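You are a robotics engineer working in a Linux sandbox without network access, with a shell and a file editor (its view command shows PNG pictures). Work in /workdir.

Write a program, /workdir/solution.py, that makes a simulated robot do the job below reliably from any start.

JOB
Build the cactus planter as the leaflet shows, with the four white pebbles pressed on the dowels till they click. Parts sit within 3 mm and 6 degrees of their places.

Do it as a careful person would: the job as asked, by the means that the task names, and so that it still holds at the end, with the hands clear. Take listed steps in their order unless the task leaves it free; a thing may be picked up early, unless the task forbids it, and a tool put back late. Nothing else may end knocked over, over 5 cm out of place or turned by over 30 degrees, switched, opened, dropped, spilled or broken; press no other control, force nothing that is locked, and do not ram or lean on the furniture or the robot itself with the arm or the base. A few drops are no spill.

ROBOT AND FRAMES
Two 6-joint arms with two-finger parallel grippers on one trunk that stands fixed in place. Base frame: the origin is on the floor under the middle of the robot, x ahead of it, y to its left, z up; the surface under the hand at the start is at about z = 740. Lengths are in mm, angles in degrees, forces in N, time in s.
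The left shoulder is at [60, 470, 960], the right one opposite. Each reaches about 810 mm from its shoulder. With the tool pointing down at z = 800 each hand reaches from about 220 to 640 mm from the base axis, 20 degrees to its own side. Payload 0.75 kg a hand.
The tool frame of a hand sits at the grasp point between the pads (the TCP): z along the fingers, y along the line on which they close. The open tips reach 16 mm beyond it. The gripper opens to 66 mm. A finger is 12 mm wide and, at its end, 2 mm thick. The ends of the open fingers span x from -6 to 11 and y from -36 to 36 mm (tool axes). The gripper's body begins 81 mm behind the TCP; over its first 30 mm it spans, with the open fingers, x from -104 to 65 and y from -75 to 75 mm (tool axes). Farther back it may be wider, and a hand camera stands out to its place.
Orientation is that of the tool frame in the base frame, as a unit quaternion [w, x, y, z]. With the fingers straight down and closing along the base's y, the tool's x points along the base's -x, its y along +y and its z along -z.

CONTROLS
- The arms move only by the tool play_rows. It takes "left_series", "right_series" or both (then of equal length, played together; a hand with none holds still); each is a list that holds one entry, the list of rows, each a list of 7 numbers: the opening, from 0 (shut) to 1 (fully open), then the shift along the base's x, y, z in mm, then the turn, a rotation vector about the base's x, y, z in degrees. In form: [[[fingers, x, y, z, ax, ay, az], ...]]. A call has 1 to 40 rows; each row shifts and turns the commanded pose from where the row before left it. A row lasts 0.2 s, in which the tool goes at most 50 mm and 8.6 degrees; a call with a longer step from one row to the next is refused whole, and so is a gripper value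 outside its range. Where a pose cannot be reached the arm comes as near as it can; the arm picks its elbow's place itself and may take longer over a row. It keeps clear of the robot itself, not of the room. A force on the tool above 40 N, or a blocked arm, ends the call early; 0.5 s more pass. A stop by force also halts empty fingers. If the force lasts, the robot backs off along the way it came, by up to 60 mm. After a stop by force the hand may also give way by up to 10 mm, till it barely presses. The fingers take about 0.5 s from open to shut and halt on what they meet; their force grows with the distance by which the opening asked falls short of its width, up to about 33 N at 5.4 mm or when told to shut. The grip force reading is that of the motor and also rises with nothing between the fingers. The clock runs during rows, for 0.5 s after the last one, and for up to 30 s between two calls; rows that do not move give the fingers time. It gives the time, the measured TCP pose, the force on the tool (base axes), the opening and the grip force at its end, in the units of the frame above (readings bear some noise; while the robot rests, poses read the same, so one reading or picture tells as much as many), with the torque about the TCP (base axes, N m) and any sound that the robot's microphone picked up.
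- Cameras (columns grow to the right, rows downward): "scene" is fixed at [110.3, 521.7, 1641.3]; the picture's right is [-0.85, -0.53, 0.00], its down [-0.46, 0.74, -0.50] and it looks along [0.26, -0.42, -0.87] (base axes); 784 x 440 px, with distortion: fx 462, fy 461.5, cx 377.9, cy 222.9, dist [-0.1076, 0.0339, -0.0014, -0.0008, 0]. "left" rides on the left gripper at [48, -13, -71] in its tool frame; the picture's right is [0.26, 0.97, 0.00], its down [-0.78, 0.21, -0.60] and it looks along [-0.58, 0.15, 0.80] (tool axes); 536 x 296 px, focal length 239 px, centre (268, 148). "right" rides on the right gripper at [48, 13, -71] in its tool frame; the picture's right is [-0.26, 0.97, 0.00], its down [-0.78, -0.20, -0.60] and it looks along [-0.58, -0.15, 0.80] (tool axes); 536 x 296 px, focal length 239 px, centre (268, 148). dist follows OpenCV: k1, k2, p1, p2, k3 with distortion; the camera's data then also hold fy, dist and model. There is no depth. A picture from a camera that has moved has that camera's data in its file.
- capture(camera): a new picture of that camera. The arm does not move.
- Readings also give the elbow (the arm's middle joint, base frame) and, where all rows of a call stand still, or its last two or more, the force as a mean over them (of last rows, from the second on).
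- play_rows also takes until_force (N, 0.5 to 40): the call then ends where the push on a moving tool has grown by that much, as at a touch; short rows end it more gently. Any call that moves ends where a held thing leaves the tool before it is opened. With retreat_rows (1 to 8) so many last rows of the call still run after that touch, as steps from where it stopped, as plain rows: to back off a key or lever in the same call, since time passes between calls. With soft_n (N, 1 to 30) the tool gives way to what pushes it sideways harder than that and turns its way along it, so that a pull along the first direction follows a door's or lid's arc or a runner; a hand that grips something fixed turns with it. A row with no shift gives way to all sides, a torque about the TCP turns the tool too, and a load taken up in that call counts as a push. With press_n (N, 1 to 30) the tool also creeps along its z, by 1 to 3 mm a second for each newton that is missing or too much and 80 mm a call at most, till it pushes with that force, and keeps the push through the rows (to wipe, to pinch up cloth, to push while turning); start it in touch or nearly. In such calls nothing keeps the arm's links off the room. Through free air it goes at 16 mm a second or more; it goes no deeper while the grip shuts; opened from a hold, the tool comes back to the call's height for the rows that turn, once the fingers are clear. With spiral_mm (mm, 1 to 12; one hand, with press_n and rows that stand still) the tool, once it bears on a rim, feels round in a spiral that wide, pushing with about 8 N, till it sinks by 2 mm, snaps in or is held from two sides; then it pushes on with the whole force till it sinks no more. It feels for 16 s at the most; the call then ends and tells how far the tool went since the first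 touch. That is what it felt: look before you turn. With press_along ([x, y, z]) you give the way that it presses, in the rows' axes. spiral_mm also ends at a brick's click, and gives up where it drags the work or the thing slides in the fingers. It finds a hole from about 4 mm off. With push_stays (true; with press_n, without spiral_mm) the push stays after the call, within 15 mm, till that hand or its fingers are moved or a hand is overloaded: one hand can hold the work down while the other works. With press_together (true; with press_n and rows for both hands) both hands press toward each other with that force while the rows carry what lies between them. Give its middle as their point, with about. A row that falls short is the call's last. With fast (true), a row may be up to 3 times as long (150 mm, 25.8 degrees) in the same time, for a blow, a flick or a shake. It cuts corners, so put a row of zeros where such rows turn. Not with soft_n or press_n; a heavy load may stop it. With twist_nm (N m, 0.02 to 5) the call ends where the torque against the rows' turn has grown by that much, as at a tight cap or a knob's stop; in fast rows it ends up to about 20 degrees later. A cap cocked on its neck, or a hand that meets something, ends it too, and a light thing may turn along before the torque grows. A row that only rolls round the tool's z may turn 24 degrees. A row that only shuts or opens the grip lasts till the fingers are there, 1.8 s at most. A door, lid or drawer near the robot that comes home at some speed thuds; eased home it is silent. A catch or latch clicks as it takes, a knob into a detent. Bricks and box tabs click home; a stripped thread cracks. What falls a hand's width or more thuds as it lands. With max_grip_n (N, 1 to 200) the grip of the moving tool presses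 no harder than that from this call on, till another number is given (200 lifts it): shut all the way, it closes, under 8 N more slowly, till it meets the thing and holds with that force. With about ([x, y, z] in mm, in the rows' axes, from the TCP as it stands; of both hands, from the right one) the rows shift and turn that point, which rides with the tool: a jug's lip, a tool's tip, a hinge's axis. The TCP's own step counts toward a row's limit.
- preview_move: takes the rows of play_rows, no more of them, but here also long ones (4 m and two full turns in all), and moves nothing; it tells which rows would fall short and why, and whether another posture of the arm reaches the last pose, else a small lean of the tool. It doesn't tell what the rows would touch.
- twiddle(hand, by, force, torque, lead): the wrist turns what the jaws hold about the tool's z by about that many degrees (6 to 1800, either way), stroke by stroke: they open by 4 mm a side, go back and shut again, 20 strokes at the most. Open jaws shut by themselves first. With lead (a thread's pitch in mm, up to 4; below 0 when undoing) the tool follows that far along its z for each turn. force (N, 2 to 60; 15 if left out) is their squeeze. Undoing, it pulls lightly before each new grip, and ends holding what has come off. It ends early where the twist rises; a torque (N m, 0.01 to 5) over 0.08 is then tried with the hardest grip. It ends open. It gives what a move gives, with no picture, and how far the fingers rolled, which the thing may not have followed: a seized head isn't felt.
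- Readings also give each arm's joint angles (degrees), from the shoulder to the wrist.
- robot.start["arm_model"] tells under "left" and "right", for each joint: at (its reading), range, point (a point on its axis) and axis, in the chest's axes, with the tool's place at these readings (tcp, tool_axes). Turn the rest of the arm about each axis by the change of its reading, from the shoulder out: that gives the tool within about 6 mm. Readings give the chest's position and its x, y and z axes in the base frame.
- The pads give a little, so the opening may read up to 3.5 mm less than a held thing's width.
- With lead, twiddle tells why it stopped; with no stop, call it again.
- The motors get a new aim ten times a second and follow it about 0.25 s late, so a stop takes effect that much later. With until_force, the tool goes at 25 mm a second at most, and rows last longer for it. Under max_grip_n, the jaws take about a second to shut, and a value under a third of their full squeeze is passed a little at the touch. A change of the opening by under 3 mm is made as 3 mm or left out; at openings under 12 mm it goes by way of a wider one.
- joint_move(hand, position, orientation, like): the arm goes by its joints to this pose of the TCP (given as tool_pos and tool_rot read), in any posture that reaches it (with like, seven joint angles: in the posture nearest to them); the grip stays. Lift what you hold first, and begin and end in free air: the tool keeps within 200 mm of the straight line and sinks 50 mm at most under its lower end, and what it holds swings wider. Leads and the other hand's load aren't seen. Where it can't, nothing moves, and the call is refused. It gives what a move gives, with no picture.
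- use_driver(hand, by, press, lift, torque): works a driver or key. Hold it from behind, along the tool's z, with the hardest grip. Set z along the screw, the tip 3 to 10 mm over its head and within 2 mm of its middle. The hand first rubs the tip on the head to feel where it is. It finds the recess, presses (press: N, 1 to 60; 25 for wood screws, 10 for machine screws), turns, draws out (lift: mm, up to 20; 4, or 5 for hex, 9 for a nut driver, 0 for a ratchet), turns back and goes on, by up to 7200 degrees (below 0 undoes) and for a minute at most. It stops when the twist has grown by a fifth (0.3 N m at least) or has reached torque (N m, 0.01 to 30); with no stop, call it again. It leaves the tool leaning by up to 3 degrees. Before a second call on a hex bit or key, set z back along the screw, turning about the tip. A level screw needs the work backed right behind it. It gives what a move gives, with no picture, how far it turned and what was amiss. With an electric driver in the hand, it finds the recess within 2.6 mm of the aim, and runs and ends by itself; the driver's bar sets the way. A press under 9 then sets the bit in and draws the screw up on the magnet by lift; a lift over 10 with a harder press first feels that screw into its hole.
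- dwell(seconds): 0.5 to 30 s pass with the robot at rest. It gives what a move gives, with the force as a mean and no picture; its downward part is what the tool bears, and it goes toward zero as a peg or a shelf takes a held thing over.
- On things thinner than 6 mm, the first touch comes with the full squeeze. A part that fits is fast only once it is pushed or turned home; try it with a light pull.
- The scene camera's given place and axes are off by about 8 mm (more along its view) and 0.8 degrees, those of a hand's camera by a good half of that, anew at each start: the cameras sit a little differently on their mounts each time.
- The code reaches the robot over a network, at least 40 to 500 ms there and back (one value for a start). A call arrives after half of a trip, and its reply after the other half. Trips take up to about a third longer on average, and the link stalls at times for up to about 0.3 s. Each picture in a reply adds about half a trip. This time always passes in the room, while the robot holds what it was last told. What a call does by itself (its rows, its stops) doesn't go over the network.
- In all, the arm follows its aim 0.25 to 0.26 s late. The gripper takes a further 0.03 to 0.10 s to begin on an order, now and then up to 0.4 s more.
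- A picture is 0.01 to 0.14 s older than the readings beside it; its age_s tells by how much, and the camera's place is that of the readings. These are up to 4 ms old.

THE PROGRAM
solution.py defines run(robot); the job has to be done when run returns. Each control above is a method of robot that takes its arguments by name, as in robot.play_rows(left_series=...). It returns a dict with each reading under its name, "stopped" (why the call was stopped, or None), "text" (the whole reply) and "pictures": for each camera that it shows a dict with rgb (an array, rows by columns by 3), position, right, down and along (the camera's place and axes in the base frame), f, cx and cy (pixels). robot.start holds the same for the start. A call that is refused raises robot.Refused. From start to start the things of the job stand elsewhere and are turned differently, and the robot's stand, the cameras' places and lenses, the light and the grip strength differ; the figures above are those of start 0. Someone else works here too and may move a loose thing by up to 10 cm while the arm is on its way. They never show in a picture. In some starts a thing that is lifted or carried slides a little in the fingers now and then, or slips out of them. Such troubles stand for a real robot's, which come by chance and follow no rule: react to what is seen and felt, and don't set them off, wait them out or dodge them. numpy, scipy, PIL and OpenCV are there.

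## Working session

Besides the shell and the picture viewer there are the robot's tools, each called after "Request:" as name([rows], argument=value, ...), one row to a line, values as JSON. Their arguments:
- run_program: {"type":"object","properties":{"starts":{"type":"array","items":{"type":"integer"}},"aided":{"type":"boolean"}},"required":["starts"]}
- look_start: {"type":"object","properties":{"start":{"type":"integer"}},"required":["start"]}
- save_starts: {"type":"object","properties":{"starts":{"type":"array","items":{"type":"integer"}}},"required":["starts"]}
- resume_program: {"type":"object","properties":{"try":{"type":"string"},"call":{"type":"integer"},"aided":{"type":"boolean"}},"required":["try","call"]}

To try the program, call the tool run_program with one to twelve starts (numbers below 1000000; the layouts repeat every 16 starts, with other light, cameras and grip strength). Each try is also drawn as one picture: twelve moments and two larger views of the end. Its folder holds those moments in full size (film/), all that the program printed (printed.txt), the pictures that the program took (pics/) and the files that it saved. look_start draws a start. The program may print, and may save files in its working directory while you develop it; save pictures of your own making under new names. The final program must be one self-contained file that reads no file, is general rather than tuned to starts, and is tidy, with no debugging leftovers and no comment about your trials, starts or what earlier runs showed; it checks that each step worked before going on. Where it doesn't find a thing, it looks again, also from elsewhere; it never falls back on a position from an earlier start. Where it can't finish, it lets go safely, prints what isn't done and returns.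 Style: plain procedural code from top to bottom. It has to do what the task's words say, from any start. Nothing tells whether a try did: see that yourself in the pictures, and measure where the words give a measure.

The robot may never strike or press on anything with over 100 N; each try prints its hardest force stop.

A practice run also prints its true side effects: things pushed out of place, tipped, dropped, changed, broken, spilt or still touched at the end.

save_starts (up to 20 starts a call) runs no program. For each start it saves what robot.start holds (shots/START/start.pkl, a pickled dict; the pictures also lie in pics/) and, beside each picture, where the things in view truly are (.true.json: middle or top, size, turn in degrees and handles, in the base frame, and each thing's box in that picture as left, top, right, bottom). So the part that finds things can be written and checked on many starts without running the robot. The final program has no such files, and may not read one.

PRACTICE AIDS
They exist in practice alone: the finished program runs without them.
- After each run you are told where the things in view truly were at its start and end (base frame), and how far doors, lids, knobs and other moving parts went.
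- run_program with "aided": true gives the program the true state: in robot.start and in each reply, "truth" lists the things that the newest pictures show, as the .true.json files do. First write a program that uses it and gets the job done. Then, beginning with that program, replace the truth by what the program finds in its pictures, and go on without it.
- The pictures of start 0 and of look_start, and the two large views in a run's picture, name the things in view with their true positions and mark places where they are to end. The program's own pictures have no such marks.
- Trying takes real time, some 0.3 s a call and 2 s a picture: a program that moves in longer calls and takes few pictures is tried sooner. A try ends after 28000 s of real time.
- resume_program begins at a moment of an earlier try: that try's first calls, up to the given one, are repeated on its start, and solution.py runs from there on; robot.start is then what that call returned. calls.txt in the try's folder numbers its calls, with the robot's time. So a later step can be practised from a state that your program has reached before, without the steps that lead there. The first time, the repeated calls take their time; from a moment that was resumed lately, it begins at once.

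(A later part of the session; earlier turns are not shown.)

```bash
cd /workdir; cat src/p6* src/p7*
```

```text
# ---------------------------------------------------------------- room for the hand

def box_points(xs, ys, zs):
    """Points on the front and the sides of a box in the tool frame."""
    front = [[x, y, zs[0]] for x in np.linspace(*xs) for y in np.linspace(*ys)]
    return np.array(front + [[x, y, z] for x, y, _ in front for z in zs[1:] if x in xs[:2] or y in ys[:2]])


BODY_POINTS = np.vstack([box_points((-104, 65, 9), (-75, 75, 8), (-81, -111)),
                         box_points((30, 70, 3), (-36, 36, 4), (-66,)),
                         box_points((-55, 55, 3), (-55, 55, 3), (-150, -200, -240))])
FINGER_POINTS = np.vstack([piece.points[::2] for piece in FINGERS[1]] + [FINGERS[1][0].corners])


def finger_points(opening):
    one = FINGER_POINTS + [0, opening / 2, 0]
    return np.vstack([one, one * [1, -1, 1]])


def height_map(world, without=()):
    """The height of the table and of all that lies on it."""
    grid = grid_of(WHOLE_TABLE, TABLE).astype(float)
    heights = np.broadcast_to(world.clutter, grid.shape[:2]).astype(np.float32)
    for thing in world.things:
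        if any(thing is other for other in without):
            continue
        pose = pose_of(thing)
        near = length(grid[..., :2] - pose[:2, 3]) < length(CORNERS[thing.kind]).max() + CELL
        eye = pose[:3, 3] + 1e5 * UP
        for piece in SHAPES[thing.kind]:
            tops = eye[2] + hit_distances(piece, pose, eye, grid[near] - eye, 0.01) * (TABLE - eye[2])
            heights[near] = np.maximum(heights[near], tops)
    return heights


def widened(heights, cells):
    return cv2.dilate(heights, cv2.getStructuringElement(cv2.MORPH_ELLIPSE, (2 * cells + 1,) * 2))


def headroom(heights, tools, points):
    """For each tool pose, the least height of these tool points over the map."""
    places = points @ np.swapaxes(tools[:, :3, :3], 1, 2) + tools[:, None, :3, 3]
    return (places[..., 2] - height_at(heights, places)).min(1)


def crowding(maps, tools, width):
    """A cost for how close the hand comes to the surroundings while it holds or frees a thing this wide."""
    around, everything = maps
    fingers = np.vstack([finger_points(width), finger_points(min(width + 2 * SPARE, FULL_OPENING))])
    body = headroom(widened(everything, 3), tools, BODY_POINTS)
    cost = np.where(body > 3, 2 * ramp(body, 18, 3), np.inf)
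    for cells, penalty in ((3, 0.7), (2, 1.5), (1, 4), (0, np.inf)):
        cost[headroom(widened(around, cells), tools, fingers) < 1] += penalty
    return cost


def strain(arm, tools):
    """A cost for how near to its limits the arm comes at these tool poses; infinite where it cannot go."""
    joints = joints_for(arm.true, tools)
    margins = np.minimum(joints - JOINT_LOW, JOINT_HIGH - joints)
    cost = ramp(margins, np.array([30, 7, 48, 110, 25, 30]) * DEG, 0) ** 2 @ [1.5, 1.5, 4, 1.5, 1.5, 1.5]
    crammed = length(tools[..., :2, 3] - 100 * tools[..., :2, 2] - arm.true.shoulder[:2, 3])
    lowest = tools[..., 2, 3] + (tools[..., 2, :3] @ box_points((-104, 65, 2), (-75, 75, 2), (-81,)).T).min(-1)
    return np.where((margins.min(-1) > 0) & (crammed > 160) & (lowest > TABLE), cost + 3 * ramp(crammed, 240, 160), np.inf)


def strains(arm, holds, poses):
    """The strain with each of the holds on a thing at each of the poses."""
    batches = np.array_split(holds, len(holds) * len(poses) // 20000 + 1)
    return np.vstack([strain(arm, poses @ batch[:, None]) for batch in batches])


# ---------------------------------------------------------------- grasps

SPARE = 8.0
TILTS = np.arange(-56, 57, 7) * DEG
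MOST_ROLL = 12 * DEG


def pinches(thing):
    """Where the thing may be pinched: point and closing line in its own frame, width, depth of the tips, cost."""
    kind, up = thing.kind, pose_of(thing)[2, :3]
    if kind.endswith("slat"):
        spots = (0, -22, 22, -44, 44) if kind == "long slat" else (0, -15, 15)
        return [((x, 0, 0), (0, 1, 0), 22, 3.5 + 8 * max(abs(up[1]) - 0.1, 0), abs(x) / 18) for x in spots]
    if kind == "bed":
        return [((x, 0, BED[2] / 2 - 4), (0, 1, 0), BED[1], 6.5, abs(x) / 10) for x in (0, -15, 15)]
    if kind == "base":
        return [((x, y, 30), way, 8, 15, 0) for x, y in thing.handles for way in circle(24)[:12]]
    ways = circle(24)[:12] if abs(up[2]) > 0.93 else [np.cross(up, UP) / length(up[:2])] + [UP] * (kind == "pebble")
    slant = 5 if kind == "flat cactus" else 0.7 if kind in CACTI else 0
    spans = [np.sort(SHAPES[kind][0].corners @ way)[[0, -1]] for way in ways]
    return [(way * span.mean(), way, np.ptp(span), 10 if kind in CACTI else 7.5, slant * abs(way[0]) ** 1.5)
            for way, span in zip(ways, spans)]


def grasps(world, thing, maps):
    """Poses of the tool that pinches the thing; holds are the same in the frame of the thing once it is gripped."""
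    pose = pose_of(thing)
    ground = widened(maps[0], 1)
    parts = []
    for point, way, width, depth, cost in pinches(thing):
        centre, closing = apply(pose, point), pose[:3, :3] @ way
        across = shift(*centre) @ turn(2, np.arctan2(closing[1], closing[0]) - np.pi / 2)
        roll = np.arcsin(closing[2])
        rolled = across @ turn(0, np.clip(roll, -MOST_ROLL, MOST_ROLL) * (abs(roll) > 9 * DEG))
        gripped = rolled @ turn(0, -roll) @ inverse(across) @ pose
        tools = np.concatenate([rolled @ turn(2, flip) @ turn(1, TILTS) for flip in (0, np.pi)])
        tools = tools @ TOOL_DOWN @ shift(-PAD_X, 0, -2)
        fingers = finger_points(min(width + 2 * SPARE, FULL_OPENING))
        tips = (fingers @ tools[:, 2, :3].T).min(0) + tools[:, 2, 3]
        rise = np.maximum(np.maximum(centre[2] - depth - tips, 2.5 - headroom(ground, tools, fingers)), 0)
        tools[:, 2, 3] += rise
        shallow = ramp(centre[2] - tips - rise, min(depth, 7), 0.3 * depth)
        tilts = np.tile(TILTS, 2) + 25 * DEG * (thing.kind in CACTI)
        costs = np.where(shallow < 1, cost + 3 * shallow + (tilts / (30 * DEG)) ** 2, np.inf)
        parts.append((tools, inverse(gripped) @ tools, np.tile(point, (len(tools), 1)), np.full(len(tools), width), costs))
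    tools, holds, points, widths, costs = map(np.concatenate, zip(*parts))
    return SimpleNamespace(tools=tools, holds=holds, points=points, widths=widths,
                           costs=costs + crowding(maps, tools, widths.max()))


def best_ending(arm, around, holds, costs, width, goals, goal_costs):
    """The least cost of bringing a thing, held in one of these ways, to a goal; with that hold's and goal's number."""
    totals = costs[:, None] + goal_costs + strains(arm, holds, goals)
    best = (np.inf, 0, 0)
    for some in np.array_split(np.argsort(totals.ravel()), totals.size // 150 + 1)[:300]:
        i, j = np.divmod(some, len(goals))
        if totals[i[0], j[0]] >= best[0]:
            break
        full = totals[i, j] + crowding((around, around), goals[j] @ holds[i], width)
        best = min(best, (full.min(), i[full.argmin()], j[full.argmin()]))
    return best


def best_way(world, thing, goals, goal_costs):
    """The cheapest way to take the thing and bring it to one of the goal poses; its cost may be infinite."""
    maps = height_map(world, [thing]), height_map(world)
    options = grasps(world, thing, maps)
    way = SimpleNamespace(thing=thing, cost=np.inf)
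    for arm in world.arms.values():
        detour = length(joints_for(arm.true, options.tools) - arm.joints)
        costs = options.costs + strain(arm, options.tools) + 0.1 * detour
        usable = np.flatnonzero(np.isfinite(costs))
        if len(usable):
            cost, i, j = best_ending(arm, maps[0], options.holds[usable], costs[usable], options.widths.max(), goals, goal_costs)
            if cost < way.cost:
                i = usable[i]
                way = SimpleNamespace(thing=thing, cost=cost, arm=arm, tool=options.tools[i], hold=options.holds[i],
                                      point=options.points[i], width=options.widths[i], goal=goals[j])
    return way


# ---------------------------------------------------------------- where the parts belong

def seat(stage, kind, x, y, z, yaw=0.0):
    """thing is the part that sits here; it is done once it has clicked or been seen to sit right."""
    return SimpleNamespace(stage=stage, kind=kind, pose=flat_pose(x, y, z + PLATE / 2, yaw), thing=None, done=False, tries=0)


def leaflet():
    """The seats of all parts in the frame of the base, whose x points to the robot's right."""
    x, y = DOWELS[0]
    seats = [seat(0, "long slat", 0, side * y, 0.5 * SLAT) for side in (-1, 1)]
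    seats += [seat(1, "short slat", side * x, 0, 1.5 * SLAT, np.pi / 2) for side in (-1, 1)]
    seats += [seat(2, "long slat", 0, side * y, 2.5 * SLAT) for side in (-1, 1)]
    seats += [seat(3, "pebble", *dowel, 3 * SLAT + PEBBLE / 2 + 1) for dowel in DOWELS]
    seats += [seat(4, "bed", 0, 0, BED[2] / 2)]
    for place, kind in enumerate(("round cactus", "tall cactus", "flat cactus")):
        seats.append(seat(5, kind, (place - 1) * HOLE_PITCH, 0, BED[2] + 1 - SHAPES[kind][0].corners[:, 2].min()))
    return seats


def likenesses(kind):
    """The turns after which a thing looks the same, or nearly so at a cost."""
    if kind.endswith("slat"):
        return np.array([turn(2, yaw) @ turn(0, roll) for yaw in (0, np.pi) for roll in (0, np.pi)]), np.zeros(4)
    if kind in ("bed", "base", "flat cactus"):
        return turn(2, [0, np.pi]), np.zeros(2)
    yaws = np.arange(24) * 15 * DEG
    return turn(2, yaws), (kind != "pebble") * 3.0 * (abs(np.sin(yaws)) > 0.01)


def goals_at(kind, poses):
    turns, costs = likenesses(kind)
    return np.concatenate([pose @ turns for pose in poses]), np.tile(costs, len(poses))


# ---------------------------------------------------------------- where to build and where to put things aside

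FRONT_EDGE = 300.0
RUB_RADIUS = 97.0  # how far from its middle the base rubs on the table
GRIP_LEVER = 27.0  # the twist that a gripped dowel bears, divided by the force that slides the base


def tilt_needed(arm, points, ways=None):
    """A cost for how far the tool must tilt, along these level ways or else outward, to reach the points."""
    out = points[..., :2] - arm.true.shoulder[:2, 3]
    ways = out / length(out)[..., None] if ways is None else ways[..., :2]
    ways = ways * np.sign((ways * out).sum(-1))[..., None]
    cost = np.full(out.shape[:-1], 12.0)
    for tilt in np.arange(48, -1, -6):
        spare = 590 - tilt**2 / 100 - length(out - WRIST_TO_TCP * np.sin(tilt * DEG) * ways)
        cost = np.where(spare > 0, np.minimum(cost, (tilt / 28) ** 2 + ramp(spare, 40, 0)), cost)
    return cost


def site_costs(world, sites):
    """For each pose of the base, how hard it is to bring all loose parts there."""
    total = np.zeros(len(sites))
    for thing in loose_parts(world):
        seats = [seat for seat in world.seats if seat.kind == thing.kind]
        poses = np.array([sites @ seat.pose for seat in seats])
        ways = None if thing.kind == "pebble" else poses[..., :3, 0]
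        costs = []
        for arm in world.arms.values():
            place = tilt_needed(arm, poses[..., :3, 3], ways)
            pick = tilt_needed(arm, thing.pose[:3, 3], thing.pose[:3, 0] if thing.kind.endswith("slat") else None)
            costs.append(place + (6 if thing.kind.endswith("slat") else 3) * (pick > 5))
        total += np.min(costs, 0).mean(0)
    return total


def loose_parts(world):
    return [thing for thing in world.things if thing.holder is None and thing.kind in KIT and thing.kind != "base"]


def spins_to(start, ends):
    return (np.arctan2(ends[:, 1, 0], ends[:, 0, 0]) - yaw_of(start) + np.pi) % (2 * np.pi) - np.pi


def handles(start, ends):
    """By which dowels the base can be slid to each end without pivoting in the grip: ends by dowels."""
    spins, moves = spins_to(start, ends), ends[:, :2, 3] - start[:2, 3]
    speeds = np.hypot(length(moves), RUB_RADIUS * spins) + 1e-6
    out = np.ones((len(ends), len(DOWELS)), bool)
    for share in (0.25, 0.75):
        xs, ys = np.moveaxis(turn(2, yaw_of(start) + share * spins)[:, :2, :2] @ DOWELS.T, 1, 0)
        levers = (RUB_RADIUS**2 * spins[:, None] - xs * moves[:, 1:] + ys * moves[:, :1]) / speeds[:, None]
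        out &= abs(levers) < GRIP_LEVER
    return out


def swept(start, ends, points, margin):
    """Which points the base comes within margin of on its straight way to each end: ends by points."""
    out = np.zeros((len(ends), len(points)), bool)
    for share in np.linspace(0.1, 1, 10):
        yaws = (yaw_of(start) + share * spins_to(start, ends))[:, None]
        away = points[None, :, :2] - (start[:2, 3] + share * (ends[:, :2, 3] - start[:2, 3]))[:, None]
        along = abs(away[..., 0] * np.cos(yaws) + away[..., 1] * np.sin(yaws)) - 98
        across = abs(away[..., 1] * np.cos(yaws) - away[..., 0] * np.sin(yaws)) - 53
        out |= np.hypot(np.maximum(along, 0), np.maximum(across, 0)) < margin * min(1, 0.2 + 1.6 * share)
    return out


def in_the_way(world, thing, sites):
    pose = pose_of(thing)
    points = apply(pose, SHAPES[thing.kind][0].points[::4 if thing.kind in BOARDS else 8])
    points = points[length(points[:, :2] - world.base.pose[:2, 3]) < 400]
    return swept(world.base.pose, sites, points, 8 if thing.kind in BOARDS else 18).any(1)


def ranked_sites(world):
    """Poses to which the base might be dragged, the best first, with their costs."""
    start = world.base.pose
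    sites = np.array([start] + [flat_pose(x, y, start[2, 3], yaw_of(start) + spin * DEG) for x in range(350, 540, 15)
                                for y in range(-150, 151, 15) for spin in range(-60, 61, 10)])
    sites = sites[handles(start, sites).any(1)]
    moved, turned = length(sites[:, :2, 3] - start[:2, 3]), length(sites[:, :2, 0] - start[:2, 0])
    costs = site_costs(world, sites) + 1.5 * (moved > 0) + moved / 150 + 2 * turned
    corners = CORNERS["base"] @ np.swapaxes(sites[:, :3, :3], 1, 2) + sites[:, None, :3, 3]
    costs[1:][((corners[1:, :, 0] < FRONT_EDGE) | (height_at(world.clutter, corners[1:]) > TABLE)).any(1)] = np.inf
    for thing in world.things:
        if thing is not world.base and thing.holder is None:
            rows = np.flatnonzero(costs[1:] < costs[0]) + 1
            toll = np.inf if thing.kind in (*BOARDS, "bed") else 5 if thing.kind in CACTI else 2
            costs[rows[in_the_way(world, thing, sites[rows])]] += toll
    order = np.argsort(costs)
    order = order[costs[order] <= costs[0]]
    return sites[order], costs[order]


def proper(thing):
    """Whether a loose part lies the way up in which it is to be fitted."""
    return pose_of(thing)[2, 2] > 0.85 or thing.kind.endswith("slat") and abs(pose_of(thing)[2, 2]) > 0.7


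def ways_to_rest(thing):
    """Turns in which the thing may be let go of, so that it settles as needed, with their costs."""
    now = pose_from(pose_of(thing)[:3, :3], np.zeros(3))
    if thing.kind == "pebble":
        tilts, costs = ((0, 20, 90), (0, 2, 12)) if now[2, 2] > -0.7 else ((90, 112), (0, 2))
        return turn(0, np.array(tilts) * DEG), np.array(costs)
    if thing.kind in CACTI:
        return np.array([now, turn(0, np.pi / 2), np.eye(4)]), np.array([4 * proper(thing), 2, 3])
    return np.array([np.eye(4), turn(0, 35 * DEG)]), np.array([0, 4])


def free_places(world, thing, site, rest):
    """Random poses, with costs, in which the thing lies turned so on free, level ground, clear of the base's way to the site."""
    poses = turn(2, world.dice.uniform(0, 2 * np.pi, 2000)) @ rest
    poses[:, :2, 3] = world.dice.uniform((FRONT_EDGE, -450), (620, 450), (len(poses), 2))
    heights = height_map(world, [thing])
    ground = height_at(heights, poses[:, :3, 3])
    poses[:, 2, 3] = ground - (CORNERS[thing.kind] @ rest[2, :3]).min()
    points = np.vstack([piece.points for piece in SHAPES[thing.kind]])
    points = points[::len(points) // 50] @ np.swapaxes(poses[:, :3, :3], 1, 2) + poses[:, None, :3, 3]
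    free = (ground < TABLE + 10) & (points[..., 0].min(1) > FRONT_EDGE)
    free &= (height_at(widened(heights, 4), points).max(1) < ground + 2) & (height_at(heights, points).min(1) > ground - 2)
    free[free] = ~swept(world.base.pose, site[None], points[free].reshape(-1, 3), 28).reshape(-1, points.shape[1]).any(1)
    if not free.any():
        raise Trouble(f"there is no room to put the {thing.kind} down")
    costs = 1.5 * (height_at(widened(heights, 9), points).max(1) > ground + 2)
    costs += length(poses[:, :3, 3] - pose_of(thing)[:3, 3]) / 300
    costs += 2 * (1 + poses[:, 0, 2]) * (abs(rest[2, 2]) < 0.6)  # it is best stood up if its foot points away
    return poses[free], costs[free]


def onward_costs(world, thing, site, seats, poses):
    """The cost of taking the part to one of the seats from each of these poses, which differ in place and yaw alone."""
    saved = snapshot(world)
    others = loose_parts(world) if site is not world.base.pose else []
    world.base.pose, thing.pose, thing.holder = site, poses[0], None
    ground = np.full((1, 1), apply(poses[0], CORNERS[thing.kind])[:, 2].min())
    options, heights = grasps(world, thing, (ground, ground)), height_map(world, [thing, *others])
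    restore(world, saved)
    goals, goal_costs = goals_at(thing.kind, [site @ seat.pose for seat in seats])
    out = 30 + length(poses[:, :3, 3] - site[:3, 3]) / 30
    for arm in world.arms.values():
        totals = goal_costs + strains(arm, options.holds, goals)
        costs = options.costs + totals.min(1) + crowding((heights, heights), goals[totals.argmin(1)] @ options.holds, options.widths.max())
        usable = np.isfinite(costs)
        if usable.any():
            out = np.minimum(out, (costs[usable, None] + strains(arm, options.holds[usable], poses)).min(0))
    return out


def stopovers(world, thing, site, seats):
    """Goals at which the part can be put down so that it can go on to one of the seats, with the base at the site; with costs.

    A slat that is due may also change hands on the planter, between the two seats of its layer."""
    goals, costs = [], []
    for rest, rest_cost in zip(*ways_to_rest(thing)):
        poses, place_costs = free_places(world, thing, site, rest)
        if site is world.base.pose and thing.kind.endswith("slat") and rest_cost == 0:
            across = seats[0].pose[:2, 3]
            middles = [site @ shift(*across * (share * (1 - 22 / length(across)) - 1)) @ seats[0].pose for share in np.linspace(-1, 1, 9)]
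            poses, place_costs = np.concatenate([poses, middles]), np.r_[place_costs, np.ones(len(middles))]
        onward = onward_costs(world, thing, site, seats, poses if thing.kind in CACTI else poses @ inverse(rest))
        for likeness in [np.eye(4)] if thing.kind in STONES else likenesses(thing.kind)[0]:
            goals.append(poses @ likeness)
            costs.append(rest_cost + place_costs + onward)
    return np.concatenate(goals), np.concatenate(costs)


# ---------------------------------------------------------------- getting about and looking

SURVEY = DEG * np.array([
    [-10, 10, 102, 26, 97, -10], [13, 3, 94, 10, 104, 0], [15, 26, 83, -1, 100, 46], [-22, 20, 84, 44, 71, 105],
    [-12, 8, 87, 36, 66, 134], [30, 35, 43, 31, 109, 47], [44, 33, 54, 35, 84, 59], [43, 45, 54, 33, 48, 38],
    [67, 20, 64, 1, 96, 48], [66, 28, 82, -39, 78, -116], [34, 34, 72, -34, 60, -140], [55, 35, 58, -28, 63, -111],
    [37, 49, 30, -10, 82, -149], [-8, 22, 75, -8, 86, -111]])


def raised(pose, height):
    return shift(z=height) @ pose


def hand_points(arm):
    """Points on the hand and on what it holds, in the tool frame; empty fingers may be at any opening."""
    if not arm.held:
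        return np.vstack([BODY_POINTS] + [finger_points(opening) for opening in (10, 38, FULL_OPENING)])
    return np.vstack([BODY_POINTS, finger_points(arm.opening)]
                     + [apply(arm.held.pose, piece.points[::3]) for piece in SHAPES[arm.held.kind]])


def room_under(world, arm, tools):
    """For each tool pose, how far the hand and its load are above everything near."""
    return headroom(widened(height_map(world, [arm.held]), 4), tools, hand_points(arm))


def route(world, arm, joints):
    """Joint waypoints to there that keep the hand and its load over everything: up, across and down."""
    heights, points = widened(height_map(world, [arm.held]), 4), hand_points(arm)
    start, end = tool_at(arm.true, np.array([arm.joints, joints]))
    rises = np.maximum(14 - headroom(heights, np.array([start, end]), points), 0)
    for extra in range(0, 200, 15):
        level = min(start[2, 3] + rises[0], end[2, 3] + rises[1]) + extra
        up, down = (raised(tool, max(rise, level - tool[2, 3])) for tool, rise in zip((start, end), rises))
        first, last = line(arm, start, up), line(arm, end, down)
        across = tool_at(arm.true, densely([first[-1], last[-1]], 50))
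        if (headroom(heights, across, points) > 12).all():
            break
    return [*first, *last[::-1], joints]


def travel(world, arm, joints):
    for other in world.arms.values():
        if other is not arm and length(other.joints - PARKED) > 10 * DEG:
            glide(world, other, route(world, other, PARKED))
    glide(world, arm, route(world, arm, joints), pace=28.0 if arm.held else 36.0)


def travel_to(world, arm, tool):
    travel(world, arm, np.clip(joints_for(arm.true, tool), JOINT_LOW, JOINT_HIGH))


def wake(world):
    """Gives both arms a known aim, and reads where on the hands the cameras are said to sit."""
    for arm in world.arms.values():
        anchor(world, arm, arm.joints - np.array([0, 5, 0, 0, 0, 0]) * DEG)
    note(world, world.robot.dwell(seconds=4))
    for hand, arm in world.arms.items():
        camera = stated_camera(world.robot.capture(camera=hand)["pictures"][hand])
        arm.stated.mount[:3, 3] = arm.true.mount[:3, 3] = apply(inverse(tool_at(arm.stated, arm.joints)), camera[:3, 3])
        say("mount", hand, arm.stated.mount[:3, 3] - stated_build(hand).mount[:3, 3]) #dev


def snap(world, arm):
    view = new_view(arm, listen(world, world.robot.capture(camera=arm.hand))["pictures"][arm.hand])
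    arm.joints = view.joints
    return view


def look(world, arm):
    view = snap(world, arm)
    mask_fingers(view)
    paint(view)
    return view


BASE_DOUBT = doubts(3, 0.2, 0.05, 1.5)
PLAY = [doubts(0.5, 0.2, 0.1, 0.3)] * 3 + [doubts(0.4, 0.8, 0.5, 4), doubts(1.5, 0.3, 0.1, 1), doubts(0.7, 0.4, 0.7, 2)]


def refit(world, views, doubted, slack):
    """Fits things, each with its doubt, that may have shifted by slack mm; returns the share of their outline that was found."""
    for thing, doubt in doubted:
        loosen(world, thing, doubt)
    things, saved, fits = [thing for thing, _ in doubted], snapshot(world), []
    before = [thing.pose for thing in things] #dev
    for reach in (slack, 0):
        restore(world, saved)
        adjust(world, views, things, reaches_for(views, things[0], reach))
        fits.append((support(world, views, things)[1], snapshot(world)))
    share, best = max(fits, key=lambda fit: fit[0])
    restore(world, best)
    for b, t in zip(before, things): say("  fit", world.robot and world.robot.n, t.kind, list(support(world, views, [t])), step_of(inverse(b) @ t.pose) / ([DEG] * 3 + [1] * 3), [f[0] for f in fits]) if t is things[0] or t.kind == "bed" else 0 #dev
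    return share


def refit_planter(world, views, slack):
    """Fits the base with all that sits on it; the seats of the cacti go with the bed."""
    seats = [seat for seat in world.seats if seat.thing and seat.thing.holder is world.base]
    for seat in seats:
        if seat.kind != "bed":
            seat.thing.pose = flat_pose(*seat.pose[:3, 3], yaw_of(seat.thing.pose if seat.kind in STONES else seat.pose))
    share = refit(world, views, [(world.base, BASE_DOUBT)] + [(seat.thing, PLAY[seat.stage]) for seat in seats], slack)
    for bed in [seat.thing for seat in seats if seat.kind == "bed"]:
        for seat, place in zip(world.seats[-3:], (-1, 0, 1)):
            seat.pose[:2, 3] = apply(bed.pose, [place * HOLE_PITCH, 0, 0])[:2]
    return share


def vantage(world, arm, turns, point, column=0.0, turn_costs=0.0):
    """The best tool pose, turned in one of these ways, whose camera shows the point in this column above the fingers.

    Its cost is returned too."""
    turns = turns.reshape(-1, 1, 4, 4)
    rays = (turns @ arm.true.mount)[..., :3, :3] @ [column, -0.3, 1]
    distances = np.arange(130, 260, 20)
    tools = np.repeat(turns, len(distances), 1)
    tools[..., :3, 3] = point - rays * distances[:, None] - turns[..., :3, :3] @ arm.true.mount[:3, 3]
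    costs = (np.reshape(turn_costs, (-1, 1)) + (distances - 130) / 40).ravel()
    tools = tools.reshape(-1, 4, 4)
    room = room_under(world, arm, tools)
    tools[:, 2, 3] += np.maximum(16 - room, 0)
    costs = costs + 20 * ramp(room, 16, -50) + np.minimum(strain(arm, tools), 12)
    return tools[costs.argmin()], costs.min()


def look_around(world, point, axis=UP):
    """Close views of the point from three sides, none square to the axis, by the arm that is better placed for them."""
    tilts = np.array([[a, b] for a in (-30, -15, 0, 15, 30) for b in (-25, 0, 25)]) * DEG
    plans = []
    for arm in world.arms.values():
        out, stops = point - arm.true.shoulder[:3, 3], []
        for spin in (-80, 0, 80):
            turns = turn(2, np.arctan2(out[1], out[0]) + spin * DEG) @ turn(1, tilts[:, 0]) @ turn(0, tilts[:, 1]) @ TOOL_DOWN
            facing = abs((turns @ arm.true.mount)[:, :3, :3] @ [0, -0.29, 0.96] @ axis)
            stops.append(vantage(world, arm, turns, point, 0, 4 * (tilts**2).sum(1) + 5 * ramp(facing, 0.6, 0.2)))
        plans.append((sum(cost for _, cost in stops) + 2 * (length(arm.joints - PARKED) < 10 * DEG), arm, stops))
    _, arm, stops = min(plans, key=lambda plan: plan[0])
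    arm.order = FULL_OPENING
    views = []
    for tool, _ in sorted(stops, key=lambda stop: joints_for(arm.true, stop[0])[5] * np.sign(-arm.joints[5])):
        travel_to(world, arm, tool)
        views.append(look(world, arm))
    return views


def around(point, reach):
    return point[0] - reach, point[0] + reach, point[1] - reach, point[1] + reach


def find_base(world, views, region):
    """Finds the base anew, with all that is on it; its ends keep their names."""
    base, before = world.base, world.base.pose
    for point, yaw in candidates(world, views, "base", region, 3):
        if recognise(world, views, base, point, yaw + np.pi * (np.cos(yaw - yaw_of(before)) < 0)) > FOUND:
            adjust(world, views, [base] + riders(world, base), [3, 2])
            return
    base.pose = before
    raise Trouble("the base is not to be seen")


def study(world, thing):
    """Looks from nearby how a loose part lies, or where it has gone; returns the part as it is now known."""
    for _ in range(2):
        point = thing.pose[:3, 3]
        views = look_around(world, point, thing.pose[:3, 2] if thing.kind == "pebble" else UP)
        if recognise(world, views, thing, point, yaw_of(thing.pose)) > FOUND and not overlaps(world, thing):
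            if length(thing.pose[:2, 3] - point[:2]) < 20:
                return thing
            continue
        forget(world, thing)
        lacking = missing(world, thing.kind)
        discover(world, views, thing.kind, around(point, 130))
        if missing(world, thing.kind) == lacking:
            break
        thing = world.things[-1]
    raise Trouble(f"the {thing.kind} is not where it was")


def confirm(world, seat, views):
    """Whether these views, or else closer ones, show the seat's part in it; if not, the seat is empty again."""
    point = pose_of(seat.thing)[:3, 3]
    seen, share = support(world, nearest_views(views, point, 8), [seat.thing])
    say("  there", seat.kind, seen, share) #dev
    if seen < 60 or share < 0.55:
        views = look_around(world, point)
        if refit_planter(world, views, 4) < 0.4:
            raise Trouble("the planter is not where it was")
        trials = [(seat.thing.pose @ move, doubts(1, 0.5, 0.3, 15)) for move in lookalikes(seat.kind)]
        if trials:
            seat.thing.pose = best_fit(world, views, [seat.thing], trials, 2).pose
        seen, share = support(world, views, [seat.thing])
        say("  there? close", seat.kind, seen, share) #dev
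    if seen > 60 and share < 0.45:
        forget(world, seat.thing)
        seat.thing = None
    return seat.thing is not None


def survey(world):
    """Looks the whole table over, from other places each time, and brings what is known of it up to date."""
    views = []
    for arm in world.arms.values():
        for joints in SURVEY:
            glide(world, arm, [joints + world.dice.uniform(-6, 6, 6) * [1, 0, 0, 1, 0, 2] * DEG * (world.surveys > 0)])
            views.append(snap(world, arm))
        glide(world, arm, [PARKED])
    world.surveys += 1
    if world.base is None:
        calibrate(world, views)
    else:
        for view in views:
            mask_fingers(view)
            paint(view)
        if refit_planter(world, nearest_views(views, world.base.pose[:3, 3], 10), 8) < 0.55:
            find_base(world, views, WHOLE_TABLE)
    filled = [seat for seat in world.seats if seat.thing]
    for seat in filled:
        if seat.stage == filled[-1].stage or seat.kind == "pebble":
            confirm(world, seat, views)
    for thing in loose_parts(world):
        forget(world, thing)
    for kind in KIT:
        if kind == "pebble":
            map_clutter(world, views)
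        discover(world, views, kind)
    if loose_parts(world):
        adjust(world, views, loose_parts(world), [3, 2])
    say("survey", world.robot.n, "emptied", str([seat.kind for seat in filled if not seat.thing]), "missing", str([kind for kind in KIT if missing(world, kind)])) #dev
```

```bash
cd /workdir; cat src/p8* src/p9*; cat tail_dev.py
```

```text
# ---------------------------------------------------------------- taking and putting

SLIP_DOUBT = np.r_[0, 6 * DEG, 0, 3, 0, 3]
ENTRY = [50.0, 37.0, 24.0, 10.0, 39.0, STEM]  # how far above their seats the parts of each stage begin to enter
TRIES = 3  # how often a seated part is pressed or checked
CLICK = 2.0  # how far a pebble is pressed to click
TIP = np.array([PAD_X, 0.0, 15.5])
SEARCH = [(0, 0), (0, 0), (1.7, 0), (-1.7, 0), (0, 1.7), (0, -1.7)]  # where to try a seat, along and across the hand


def tie(world, thing, holder, doubt):
    """Gives the thing a new holder and leaves it where it is."""
    pose = pose_of(thing)
    thing.holder = holder
    thing.pose = inverse(holder_frame(thing)) @ pose
    loosen(world, thing, doubt)


def level_out(world, thing):
    """Sets a loose thing exactly level on its ground if that is how it lies; returns the doubt that suits it."""
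    pose, kind = thing.pose, thing.kind
    if thing.holder is not None:
        return doubts(2, 0.5, 0.3, 1)
    level = flat_pose(*pose[:3, 3], yaw_of(pose)) @ turn(0, np.pi * (pose[2, 2] < 0))
    corners = apply(level, CORNERS[kind])
    highest = ground_under(world, corners[corners[:, 2] < corners[:, 2].min() + 1]).max()
    if abs(pose[2, 2]) < np.cos(12 * DEG) or kind != "base" and ground_under(world, pose[:3, 3] + 3 * circle(8)).min() < highest:
        return doubts(2.5, 1, 2, 2) if kind in STONES else doubts(4, 1, 3, 4)
    thing.pose = set_down(world, kind, level)
    return doubts(4, 0.2, 0.1, 1.5 if kind in STONES else 4)


def grip_doubt(kind):
    """How far gripping may move a thing from where it is thought to be, in the tool frame."""
    if kind in CACTI:
        return np.r_[np.array([2, 1.5, 3]) * DEG, 1, 0.5, 0.8]
    return np.r_[np.array([0.5, 0.7, 3 if kind == "pebble" else 0.7]) * DEG, 0.6, 0.5, 0.5]


def align(world, arm, tool, point, slack):
    """Brings a point of the tool frame down to its place in fine steps, and within slack of it sideways."""
    for _ in range(10):
        lack = miss(arm, tool, point)
        say("  align", lack[:3] / DEG, lack[3:]) #dev
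        if lack[5] > -1.5 and length(lack[3:5]) + 50 * abs(lack[2]) < slack:
            break
        inch(world, arm, raised(tool, max(-lack[5] - 6, 0)), point)
        slack += 0.06


def lower(world, arm, tool, point, stride, wiggles=()):
    """Lowers the tool to its pose by strides, wiggling where it catches; returns how far above it the hand has stuck."""
    lag, gap, wiggles = 0, -miss(arm, tool, point)[5], list(wiggles)
    while gap > 1:
        step = min(max(gap, 2.5), stride) * (lag < stride + 1)
        if step:
            inch(world, arm, raised(tool, gap - step), point, int(step / 3) + 1)
        elif wiggles and gap > 2.5:
            say("  wiggle", gap, miss(arm, tool, point)[3:]) #dev
            wiggle(world, arm, point, wiggles.pop(0))
        else:
            break
        before, gap = gap, -miss(arm, tool, point)[5]
        lag = max(lag + step - 1.5 * max(before - gap, 0), 0)
        say("  lower", miss(arm, tool, point)[:3] / DEG, miss(arm, tool, point)[3:], "lag", lag) #dev
    return gap


def rise(world, arm, height):
    slide(world, arm, raised(tool_of(arm), height), 9)


def withdraw(world, arm):
    """Lifts the empty hand straight up to where its fingers are free to move."""
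    rise(world, arm, max(40, 6 - room_under(world, arm, tool_of(arm)[None])[0]))


def let_go(world, arm):
    arm.held = None
    set_opening(world, arm, arm.opening + 2 * SPARE + 2)
    withdraw(world, arm)


def grip(world, thing, goals):
    """Looks at the thing and grips it in the way that suits one of the goal poses best."""
    way = best_way(world, thing, *goals)
    for _ in range(3):
        if not np.isfinite(way.cost):
            raise Trouble(f"the {thing.kind} is out of reach")
        planned, before = way, pose_of(thing)
        way.arm.order = min(way.width + 2 * SPARE, FULL_OPENING)
        point = apply(before, way.point) if thing is not world.base else before[:3, 3]
        travel_to(world, way.arm, vantage(world, way.arm, way.tool, point)[0])
        say("take", thing.kind, way.arm.hand, "cost", way.cost) #dev
        if refit(world, [look(world, way.arm)], [(thing, level_out(world, thing))], 6) < 0.4:
            raise Trouble(f"the {thing.kind} is not where it was")
        way = best_way(world, thing, *goals)
        if way.cost > planned.cost + 1 and length((pose_of(thing) - before)[:3, 3]) < 4:
            way = planned
            way.tool = pose_of(thing) @ inverse(before) @ way.tool
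        if np.isfinite(way.cost) and way.arm is planned.arm and length(step_of(inverse(planned.tool) @ way.tool)[:3]) < 20 * DEG:
            break
    else:
        raise Trouble(f"the {thing.kind} cannot be made out")
    arm, top = way.arm, apply(pose_of(thing), CORNERS[thing.kind])[:, 2].max()
    travel_to(world, arm, raised(way.tool, top - way.tool[2, 3] + TIP_Z + 15))
    before = apply(pose_of(thing), way.point)
    refit(world, [look(world, arm)], [(thing, level_out(world, thing) * [1, 1, 0.4, 0.3, 0.3, 1])], 2)
    tool = shift(*(apply(pose_of(thing), way.point) - before)) @ way.tool
    slide(world, arm, raised(tool, 6), 7)
    align(world, arm, tool, [PAD_X, 0, 8], 2.5)
    set_opening(world, arm, 0)
    say(" grip", arm.opening, "of", way.width, "tilt", np.arcsin(-tool[2, 0]) / DEG, "joints", arm.joints / DEG) #dev
    if not -max(5, 0.28 * way.width) < arm.opening - way.width < 3:
        let_go(world, arm)
        raise Trouble(f"the {thing.kind} was not gripped")
    arm.held = thing
    if thing is not world.base:
        view = look(world, arm)
        tie(world, thing, arm, grip_doubt(thing.kind))
        point, gripped = apply(thing.pose, way.point), inverse(way.hold)
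        pitch = step_of(thing.pose @ way.hold)[1]
        thing.pose = shift(point[0], 0, point[2]) @ turn(1, pitch) @ shift(*-apply(gripped, way.point)) @ gripped
        refit(world, [view], [(thing, grip_doubt(thing.kind))], 2)
        world.robot.report(world, "gripped", thing) #dev
    return way


def take(world, thing, goals):
    way = grip(world, thing, goals)
    rise(world, way.arm, 35)
    check_hold(world, way.arm, look(world, way.arm))
    return way


def check_hold(world, arm, view):
    """Follows the held thing if the picture shows that it has slid in the fingers; returns its support."""
    thing, pads = arm.held, shift(PAD_X, 0, 4)
    slips = [pads @ shift(x, 0, z) @ turn(1, pitch * DEG) @ inverse(pads)
             for pitch in (0, -10, 10, -20, 20) for x in (0, -7, 7) for z in (0, -6, 6)]
    seen, share = support(world, [view], [thing])
    for moves, gain in ((slips[:1], 0.02 + 10 / max(seen, 1)), (slips[1:], 0.18)):
        if share + gain < 0.97:
            fit = best_fit(world, [view], [thing], [(move @ thing.pose, grip_doubt(thing.kind) + SLIP_DOUBT) for move in moves], 5)
            if fit.share > share + gain:
                say("  SLID", thing.kind, len(moves), share, fit.share, step_of(fit.pose @ inverse(thing.pose))[:3] / DEG, (fit.pose - thing.pose)[:3, 3]) #dev
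                thing.pose, share = fit.pose, fit.share
                loosen(world, thing, grip_doubt(thing.kind))
    say("  hold", thing.kind, seen, share) #dev
    return share


def put_down(world, arm, goal):
    """Lays the held part down at the goal and looks how it has settled; returns the part as it is now known."""
    thing = arm.held
    travel_to(world, arm, raised(goal @ inverse(thing.pose), 30))
    check_hold(world, arm, look(world, arm))
    tool = goal @ inverse(thing.pose)
    slide(world, arm, raised(tool, 10), 7)
    lower(world, arm, tool, TIP, 4)
    tie(world, thing, None, BASE_DOUBT)
    let_go(world, arm)
    return study(world, thing)


def set_aside(world, arm):
    """Puts the held part down wherever that is easiest."""
    thing = arm.held
    goals, costs = [], []
    for rest, rest_cost in zip(*ways_to_rest(thing)):
        poses, place_costs = free_places(world, thing, world.base.pose, rest)
        for likeness in likenesses(thing.kind)[0][::1 if thing.kind not in CACTI else 12]:
            goals.append(poses @ likeness)
            costs.append(rest_cost + place_costs)
    goals = np.concatenate(goals)
    _, _, number = best_ending(arm, height_map(world, [thing]), inverse(thing.pose)[None], np.zeros(1), arm.opening,
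                               goals, np.concatenate(costs))
    put_down(world, arm, goals[number])


def move_part(world, thing, site, seats):
    """Moves a loose part to where, and to lie as, it can be fitted into one of the seats once the base is at the site."""
    say("move part", thing.kind) #dev
    way = take(world, thing, stopovers(world, thing, site, seats))
    return put_down(world, way.arm, way.goal)


# ---------------------------------------------------------------- fitting the parts

def sight_seat(world, arm, seat, tool):
    """Looks at the seat from two sides with the hand turned as it will be there."""
    reach = max(abs(CORNERS[seat.kind][:, 0]).max() - 20, 0)
    ends = apply(world.base.pose @ seat.pose, [[side * reach, 0, ENTRY[seat.stage] - 20] for side in (-1, 1)])
    pairs = [[vantage(world, arm, tool, end, column, columns[0] == columns[1]) for end, column in zip(ends, columns)]
             for columns in ((-0.5, 0.5), (0.5, -0.5), (0.5, 0.5), (-0.5, -0.5))]
    views = []
    for pose, _ in min(pairs, key=lambda pair: pair[0][1] + pair[1][1]):
        travel_to(world, arm, pose)
        views.append(look(world, arm))
    check_hold(world, arm, views[-1])
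    if refit_planter(world, views, 5) < 0.4:
        raise Trouble("the planter is not where it was")


def nearest_likeness(kind, pose, wanted):
    turns = likenesses(kind)[0]
    return turns[length((pose @ turns - wanted).reshape(-1, 16)).argmin()]


def leave_in(world, arm, seat, likeness):
    """Lets the held part go in its seat."""
    seat.thing = arm.held
    seat.thing.holder, seat.thing.pose = world.base, seat.pose @ likeness if seat.kind in STONES else seat.pose.copy()
    loosen(world, seat.thing, PLAY[seat.stage])
    let_go(world, arm)


def fit_in(world, arm, seat, goal):
    """Slides the held part into its seat and lets go; if it will not go in, it stays in the hand."""
    thing, entry, clicks = arm.held, ENTRY[seat.stage], world.clicks
    likeness = nearest_likeness(thing.kind, world.base.pose @ seat.pose, goal)
    foot = apply(inverse(likeness), [0, 0, CORNERS[thing.kind][:, 2].min()])
    rest = {"pebble": CLICK, "bed": 0}.get(thing.kind, -1)

    def tool(height, aside=(0, 0)):
        pose = raised(world.base.pose @ seat.pose @ likeness, height) @ inverse(thing.pose)
        return shift(*turn(2, yaw_of(pose))[:2, :2] @ aside) @ pose

    for attempt, aside in enumerate(SEARCH[:2 if thing.kind == "pebble" else None]):
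        ends = np.array([tool(entry), tool(0)])
        if not np.isfinite(strain(arm, ends)).all() or headroom(height_map(world, [thing]), ends, BODY_POINTS).min() < 0:
            say(" no way with this hold") #dev
            return
        if attempt in (0, 1, 4):
            sight_seat(world, arm, seat, tool(entry))
            travel_to(world, arm, tool(entry + 28))
        slide(world, arm, tool(entry + 12, aside), 6)
        if check_hold(world, arm, look(world, arm)) < 0.35:
            return
        point = apply(thing.pose, foot)
        align(world, arm, tool(entry + 5, aside), point, 0.8)
        world.robot.report(world, "aligned", thing) #dev
        gap = lower(world, arm, tool(entry - 7, aside), point, 3, (2.5, 4))
        say(" entry gap", gap, "joints", arm.joints / DEG) #dev
        if gap < 3.5:
            if thing.kind == "bed" and lower(world, arm, tool(10), point, 9, (2.5, 4)) < 3.5:
                align(world, arm, tool(3), point, 0.6)
            lower(world, arm, tool(rest, aside if thing.kind != "bed" else (0, 0)), point, 9 if entry > 20 else 4, (2.5, 4))
            check_hold(world, arm, look(world, arm))
            gap = -miss(arm, tool(rest), apply(thing.pose, foot))[5]
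            say(" seat gap", gap) #dev
            if gap < 4:
                seat.done, seat.tries = thing.kind.endswith("slat") or thing.kind == "pebble" and world.clicks > clicks, 0
                leave_in(world, arm, seat, likeness)
                views = [look(world, arm)]
                refit_planter(world, views, 3)
                world.robot.report(world, "SEATED", thing) #dev
                if not confirm(world, seat, views):
                    raise Trouble(f"a {thing.kind} did not stay in its seat")
                return
        world.robot.report(world, "FAILED", thing) #dev
        rise(world, arm, tool(entry + 25)[2, 3] - tool_of(arm)[2, 3])
        check_hold(world, arm, look(world, arm))


def straighten(world, seat):
    """Looks whether the bed or a cactus sits right; if not, grips it again and shifts or turns it in its seat."""
    thing = seat.thing
    seat.tries += 1
    if not confirm(world, seat, []):
        raise Trouble(f"the {thing.kind} has left its seat")
    likeness = turn(2, np.pi * (np.cos(yaw_of(thing.pose)) < 0))
    off = step_of(inverse(seat.pose @ likeness) @ thing.pose)
    world.robot.report(world, "CHECKED", thing) #dev
    say(" off", off[2] / DEG, off[3:]) #dev
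    seat.done = abs(off[2]) < 4.2 * DEG and length(off[3:5]) < 1.9
    if seat.done or seat.tries == TRIES:
        return
    arm = grip(world, thing, ((world.base.pose @ seat.pose @ likeness)[None], np.zeros(1))).arm
    tool, point = world.base.pose @ seat.pose @ likeness @ inverse(thing.pose), thing.pose[:3, 3]
    try:
        rise(world, arm, 8)
        slide(world, arm, raised(tool, 8), 2)
        align(world, arm, raised(tool, 3), point, 0.6)
        lower(world, arm, tool, point, 3)
    finally:
        leave_in(world, arm, seat, likeness)


def press_home(world, seat):
    """Presses a pebble down with the lower edge of the shut fingertips until it clicks."""
    def top():
        return apply(world.base.pose @ seat.pose, [0, 0, PEBBLE / 2 + CLICK])

    seat.tries += 1
    edges = TIP - np.outer(np.sign(TILTS), [4.5, 0, 0])
    holds = turn(1, TILTS) @ TOOL_DOWN @ np.array([shift(*-edge) for edge in edges])
    spins = turn(2, np.arange(24) * 15 * DEG)
    goals = shift(*top() + 6 * UP) @ spins
    plans = []
    for arm in world.arms.values():
        detours = 0.3 * length(joints_for(arm.true, goals @ TOOL_DOWN) - arm.joints)
        plans.append((*best_ending(arm, height_map(world), holds, (TILTS / (20 * DEG)) ** 2, 0, goals, detours), arm))
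    _, i, j, arm = min(plans, key=lambda plan: plan[0])
    arm.order = 0
    travel_to(world, arm, vantage(world, arm, goals[j] @ holds[i], top())[0])
    refit_planter(world, [look(world, arm)], 5)
    tool = shift(*top()) @ spins[j] @ holds[i]
    travel_to(world, arm, raised(tool, 30))
    clicks = world.clicks
    for _ in range(3):
        slide(world, arm, raised(tool, 16), 7)
        align(world, arm, raised(tool, 6), edges[i], 1.5)
        lower(world, arm, raised(tool, -8), edges[i], 3)
        start = arm.aim
        say(" touch", miss(arm, tool, edges[i])[3:], "tilt", TILTS[i] / DEG) #dev
        for _ in range(5):
            if world.clicks > clicks or arm.load > 30:
                break
            push(world, arm, edges[i], 7)
            say(" push", miss(arm, tool, edges[i])[3:], world.robot.last[arm.hand + "_ft_force"]) #dev
        play(world, arm, np.linspace(arm.aim, start, 4)[1:])
        withdraw(world, arm)
        world.robot.report(world, "PRESSED", seat.thing) #dev
        if world.clicks > clicks:
            seat.done = True
            return
    raise Trouble("a pebble did not click")


# ---------------------------------------------------------------- the job

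PATIENCE = 6000.0  # seconds after which no further step is begun


def drag(world, way):
    """Slides the base over the table by the dowel in the hand, and looks where it has got to."""
    arm, base = way.arm, world.base
    hold = inverse(base.pose) @ tool_of(arm)
    tools = np.array([raised(between(base.pose, way.goal, share), -1.5) @ hold for share in np.linspace(0, 1, 13)[1:]])
    glide(world, arm, np.clip(joints_for(arm.true, tools), JOINT_LOW, JOINT_HIGH), 8)
    base.pose = way.goal
    let_go(world, arm)
    find_base(world, look_around(world, base.pose[:3, 3]), around(base.pose[:3, 3], 150))
    say("dragged", step_of(inverse(way.goal) @ base.pose) / ([DEG] * 3 + [1] * 3)) #dev


def can_drag(world, site):
    world.base.handles = DOWELS[handles(world.base.pose, site[None])[0]]
    return np.isfinite(best_way(world, world.base, site[None], np.zeros(1)).cost)


def bring_base(world):
    """Drags the base to where the arms reach all of its seats, after clearing its way."""
    for _ in range(8):
        sites, costs = ranked_sites(world)
        site = next((site for site in sites[costs < costs[-1] - 1][:30] if can_drag(world, site)), None)
        if site is None:
            break
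        blocking = [thing for thing in loose_parts(world) if in_the_way(world, thing, site[None])[0]]
        say("site", site[:2, 3], yaw_of(site) / DEG, costs[0], "stay", costs[-1], str([thing.kind for thing in blocking])) #dev
        if blocking:
            move_part(world, study(world, blocking[0]), site, [seat for seat in world.seats if seat.kind == blocking[0].kind])
        else:
            drag(world, grip(world, world.base, (site[None], np.zeros(1))))
    if world.base.pose[1, 0] > 0:
        world.base.pose = world.base.pose @ turn(2, np.pi)


def next_pair(world, seats):
    """Shares the loose parts out among these seats; returns the part and the seat that had best be done first."""
    pairs = []
    for kind in sorted({seat.kind for seat in seats}):
        own, things = [seat for seat in seats if seat.kind == kind], [thing for thing in loose_parts(world) if thing.kind == kind]
        poses = [world.base.pose @ seat.pose for seat in own]
        costs = np.array([[min(best_way(world, thing, *goals_at(kind, [pose])).cost, 30 + length((pose - thing.pose)[:3, 3]) / 100)
                           for pose in poses] for thing in things]).reshape(-1, len(own))
        for i, j in zip(*linear_sum_assignment(costs)):
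            lying = kind in CACTI and not proper(things[i])  # it needs the room that the others would take
            pairs.append((costs[i, j] + 100 * lying, things[i], own[j]))
    if not pairs:
        raise Trouble(f"a {seats[0].kind} is not to be seen")
    return max(pairs, key=lambda pair: pair[0])[1:]


def fill(world, thing, seat):
    """Brings a loose part into its seat, if need be by way of places where it is turned or changes hands."""
    if thing.kind in (*STONES, "bed"):
        thing = study(world, thing)
    goals = goals_at(seat.kind, [world.base.pose @ seat.pose])
    for _ in range(5):
        if best_way(world, thing, *goals).cost < 20 and (thing.kind != "pebble" or proper(thing)):
            way = take(world, thing, goals)
            fit_in(world, way.arm, seat, way.goal)
            if way.arm.held:
                set_aside(world, way.arm)
            return
        thing = move_part(world, thing, world.base.pose, [seat])
    raise Trouble(f"a {thing.kind} does not get to where it can be fitted from")


def park(world):
    """Empties both hands and takes them out of the way."""
    for arm in world.arms.values():
        if arm.held and (arm.held is world.base or arm.opening < 3):
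            if arm.held is not world.base:
                forget(world, arm.held)
            let_go(world, arm)
        if arm.held:
            rise(world, arm, 30)
            set_aside(world, arm)
    for arm in sorted(world.arms.values(), key=lambda arm: -length(arm.joints - PARKED)):
        glide(world, arm, route(world, arm, PARKED))
        set_opening(world, arm, FULL_OPENING)


def open_seats(world):
    return [seat for seat in world.seats if seat.thing is None or not seat.done and seat.tries < TRIES]


def build(world):
    """Goes on with the leaflet's steps in their order; last, the cacti and then the bed are set straight."""
    while open_seats(world) and world.time < PATIENCE:
        world.robot.keep(world) #dev
        seats = open_seats(world)
        empty = [seat for seat in seats if seat.thing is None]
        unclicked = [seat for seat in seats if seat.thing and seat.kind == "pebble"]
        if unclicked:
            press_home(world, unclicked[0])
        elif empty:
            fill(world, *next_pair(world, [seat for seat in empty if seat.stage == empty[0].stage]))
        else:
            straighten(world, seats[-1])


def step_back(world):
    """Empties the hands and leaves them well clear, with a camera on the planter."""
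    try:
        park(world)
        if world.base:
            arm, point = world.arms["right"], world.base.pose[:3, 3]
            travel_to(world, arm, raised(vantage(world, arm, turn(2, np.arange(0, 120, 20) * DEG) @ TOOL_DOWN, point)[0], 120))
    except (Trouble, world.robot.Refused) as trouble:
        print(f"Letting go, since {trouble}.")
        for arm in world.arms.values():
            world.robot.play_rows(**{arm.hand + "_series": [[[1, 0, 0, 0, 0, 0, 0]] * 3 + [[1, 0, 0, 20, 0, 0, 0]] * 4]})


def run(robot):
    world = new_world(robot)
    wake(world)
    for _ in range(15):
        try:
            park(world)
            survey(world)
            if not open_seats(world):
                break
            if not riders(world, world.base):
                bring_base(world)
            build(world)
        except (Trouble, robot.Refused) as trouble:
            print(f"Looking again, since {trouble}.")
            say("TROUBLE", robot.n, str(trouble)) #dev
        if world.time > PATIENCE:
            break
    step_back(world)
    for seat in world.seats:
        if seat.thing is None:
            print(f"Not done: a {seat.kind} is not in its place.")
        elif not seat.done:
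            print("Not done: a pebble was not heard to click." if seat.kind == "pebble" else f"Not done: the {seat.kind} sits askew.")
    if all(seat.thing and seat.done for seat in world.seats):
        print("The planter is built.")


def run(robot, run=run):
    import sys, pickle, os, time, traceback; sys.path.insert(0, '/workdir'); import devlog, json
    np.set_printoptions(precision=2, suppress=True, linewidth=200)
    robot = devlog.Log(robot, globals())
    opts = json.load(open('opts.json' if os.path.exists('opts.json') else '/workdir/v/opts.json')); json.dump(opts, open('opts.json', 'w'))
    globals().update(opts.get('set', {}))
    if 'stages' in opts: globals()['open_seats'] = lambda world, f=open_seats: [s for s in f(world) if s.stage in opts['stages']]
    try: run(robot)
    except Exception:
        say(traceback.format_exc()); print(traceback.format_exc()[-400:])
    print('cpu %.0f' % time.process_time())
```

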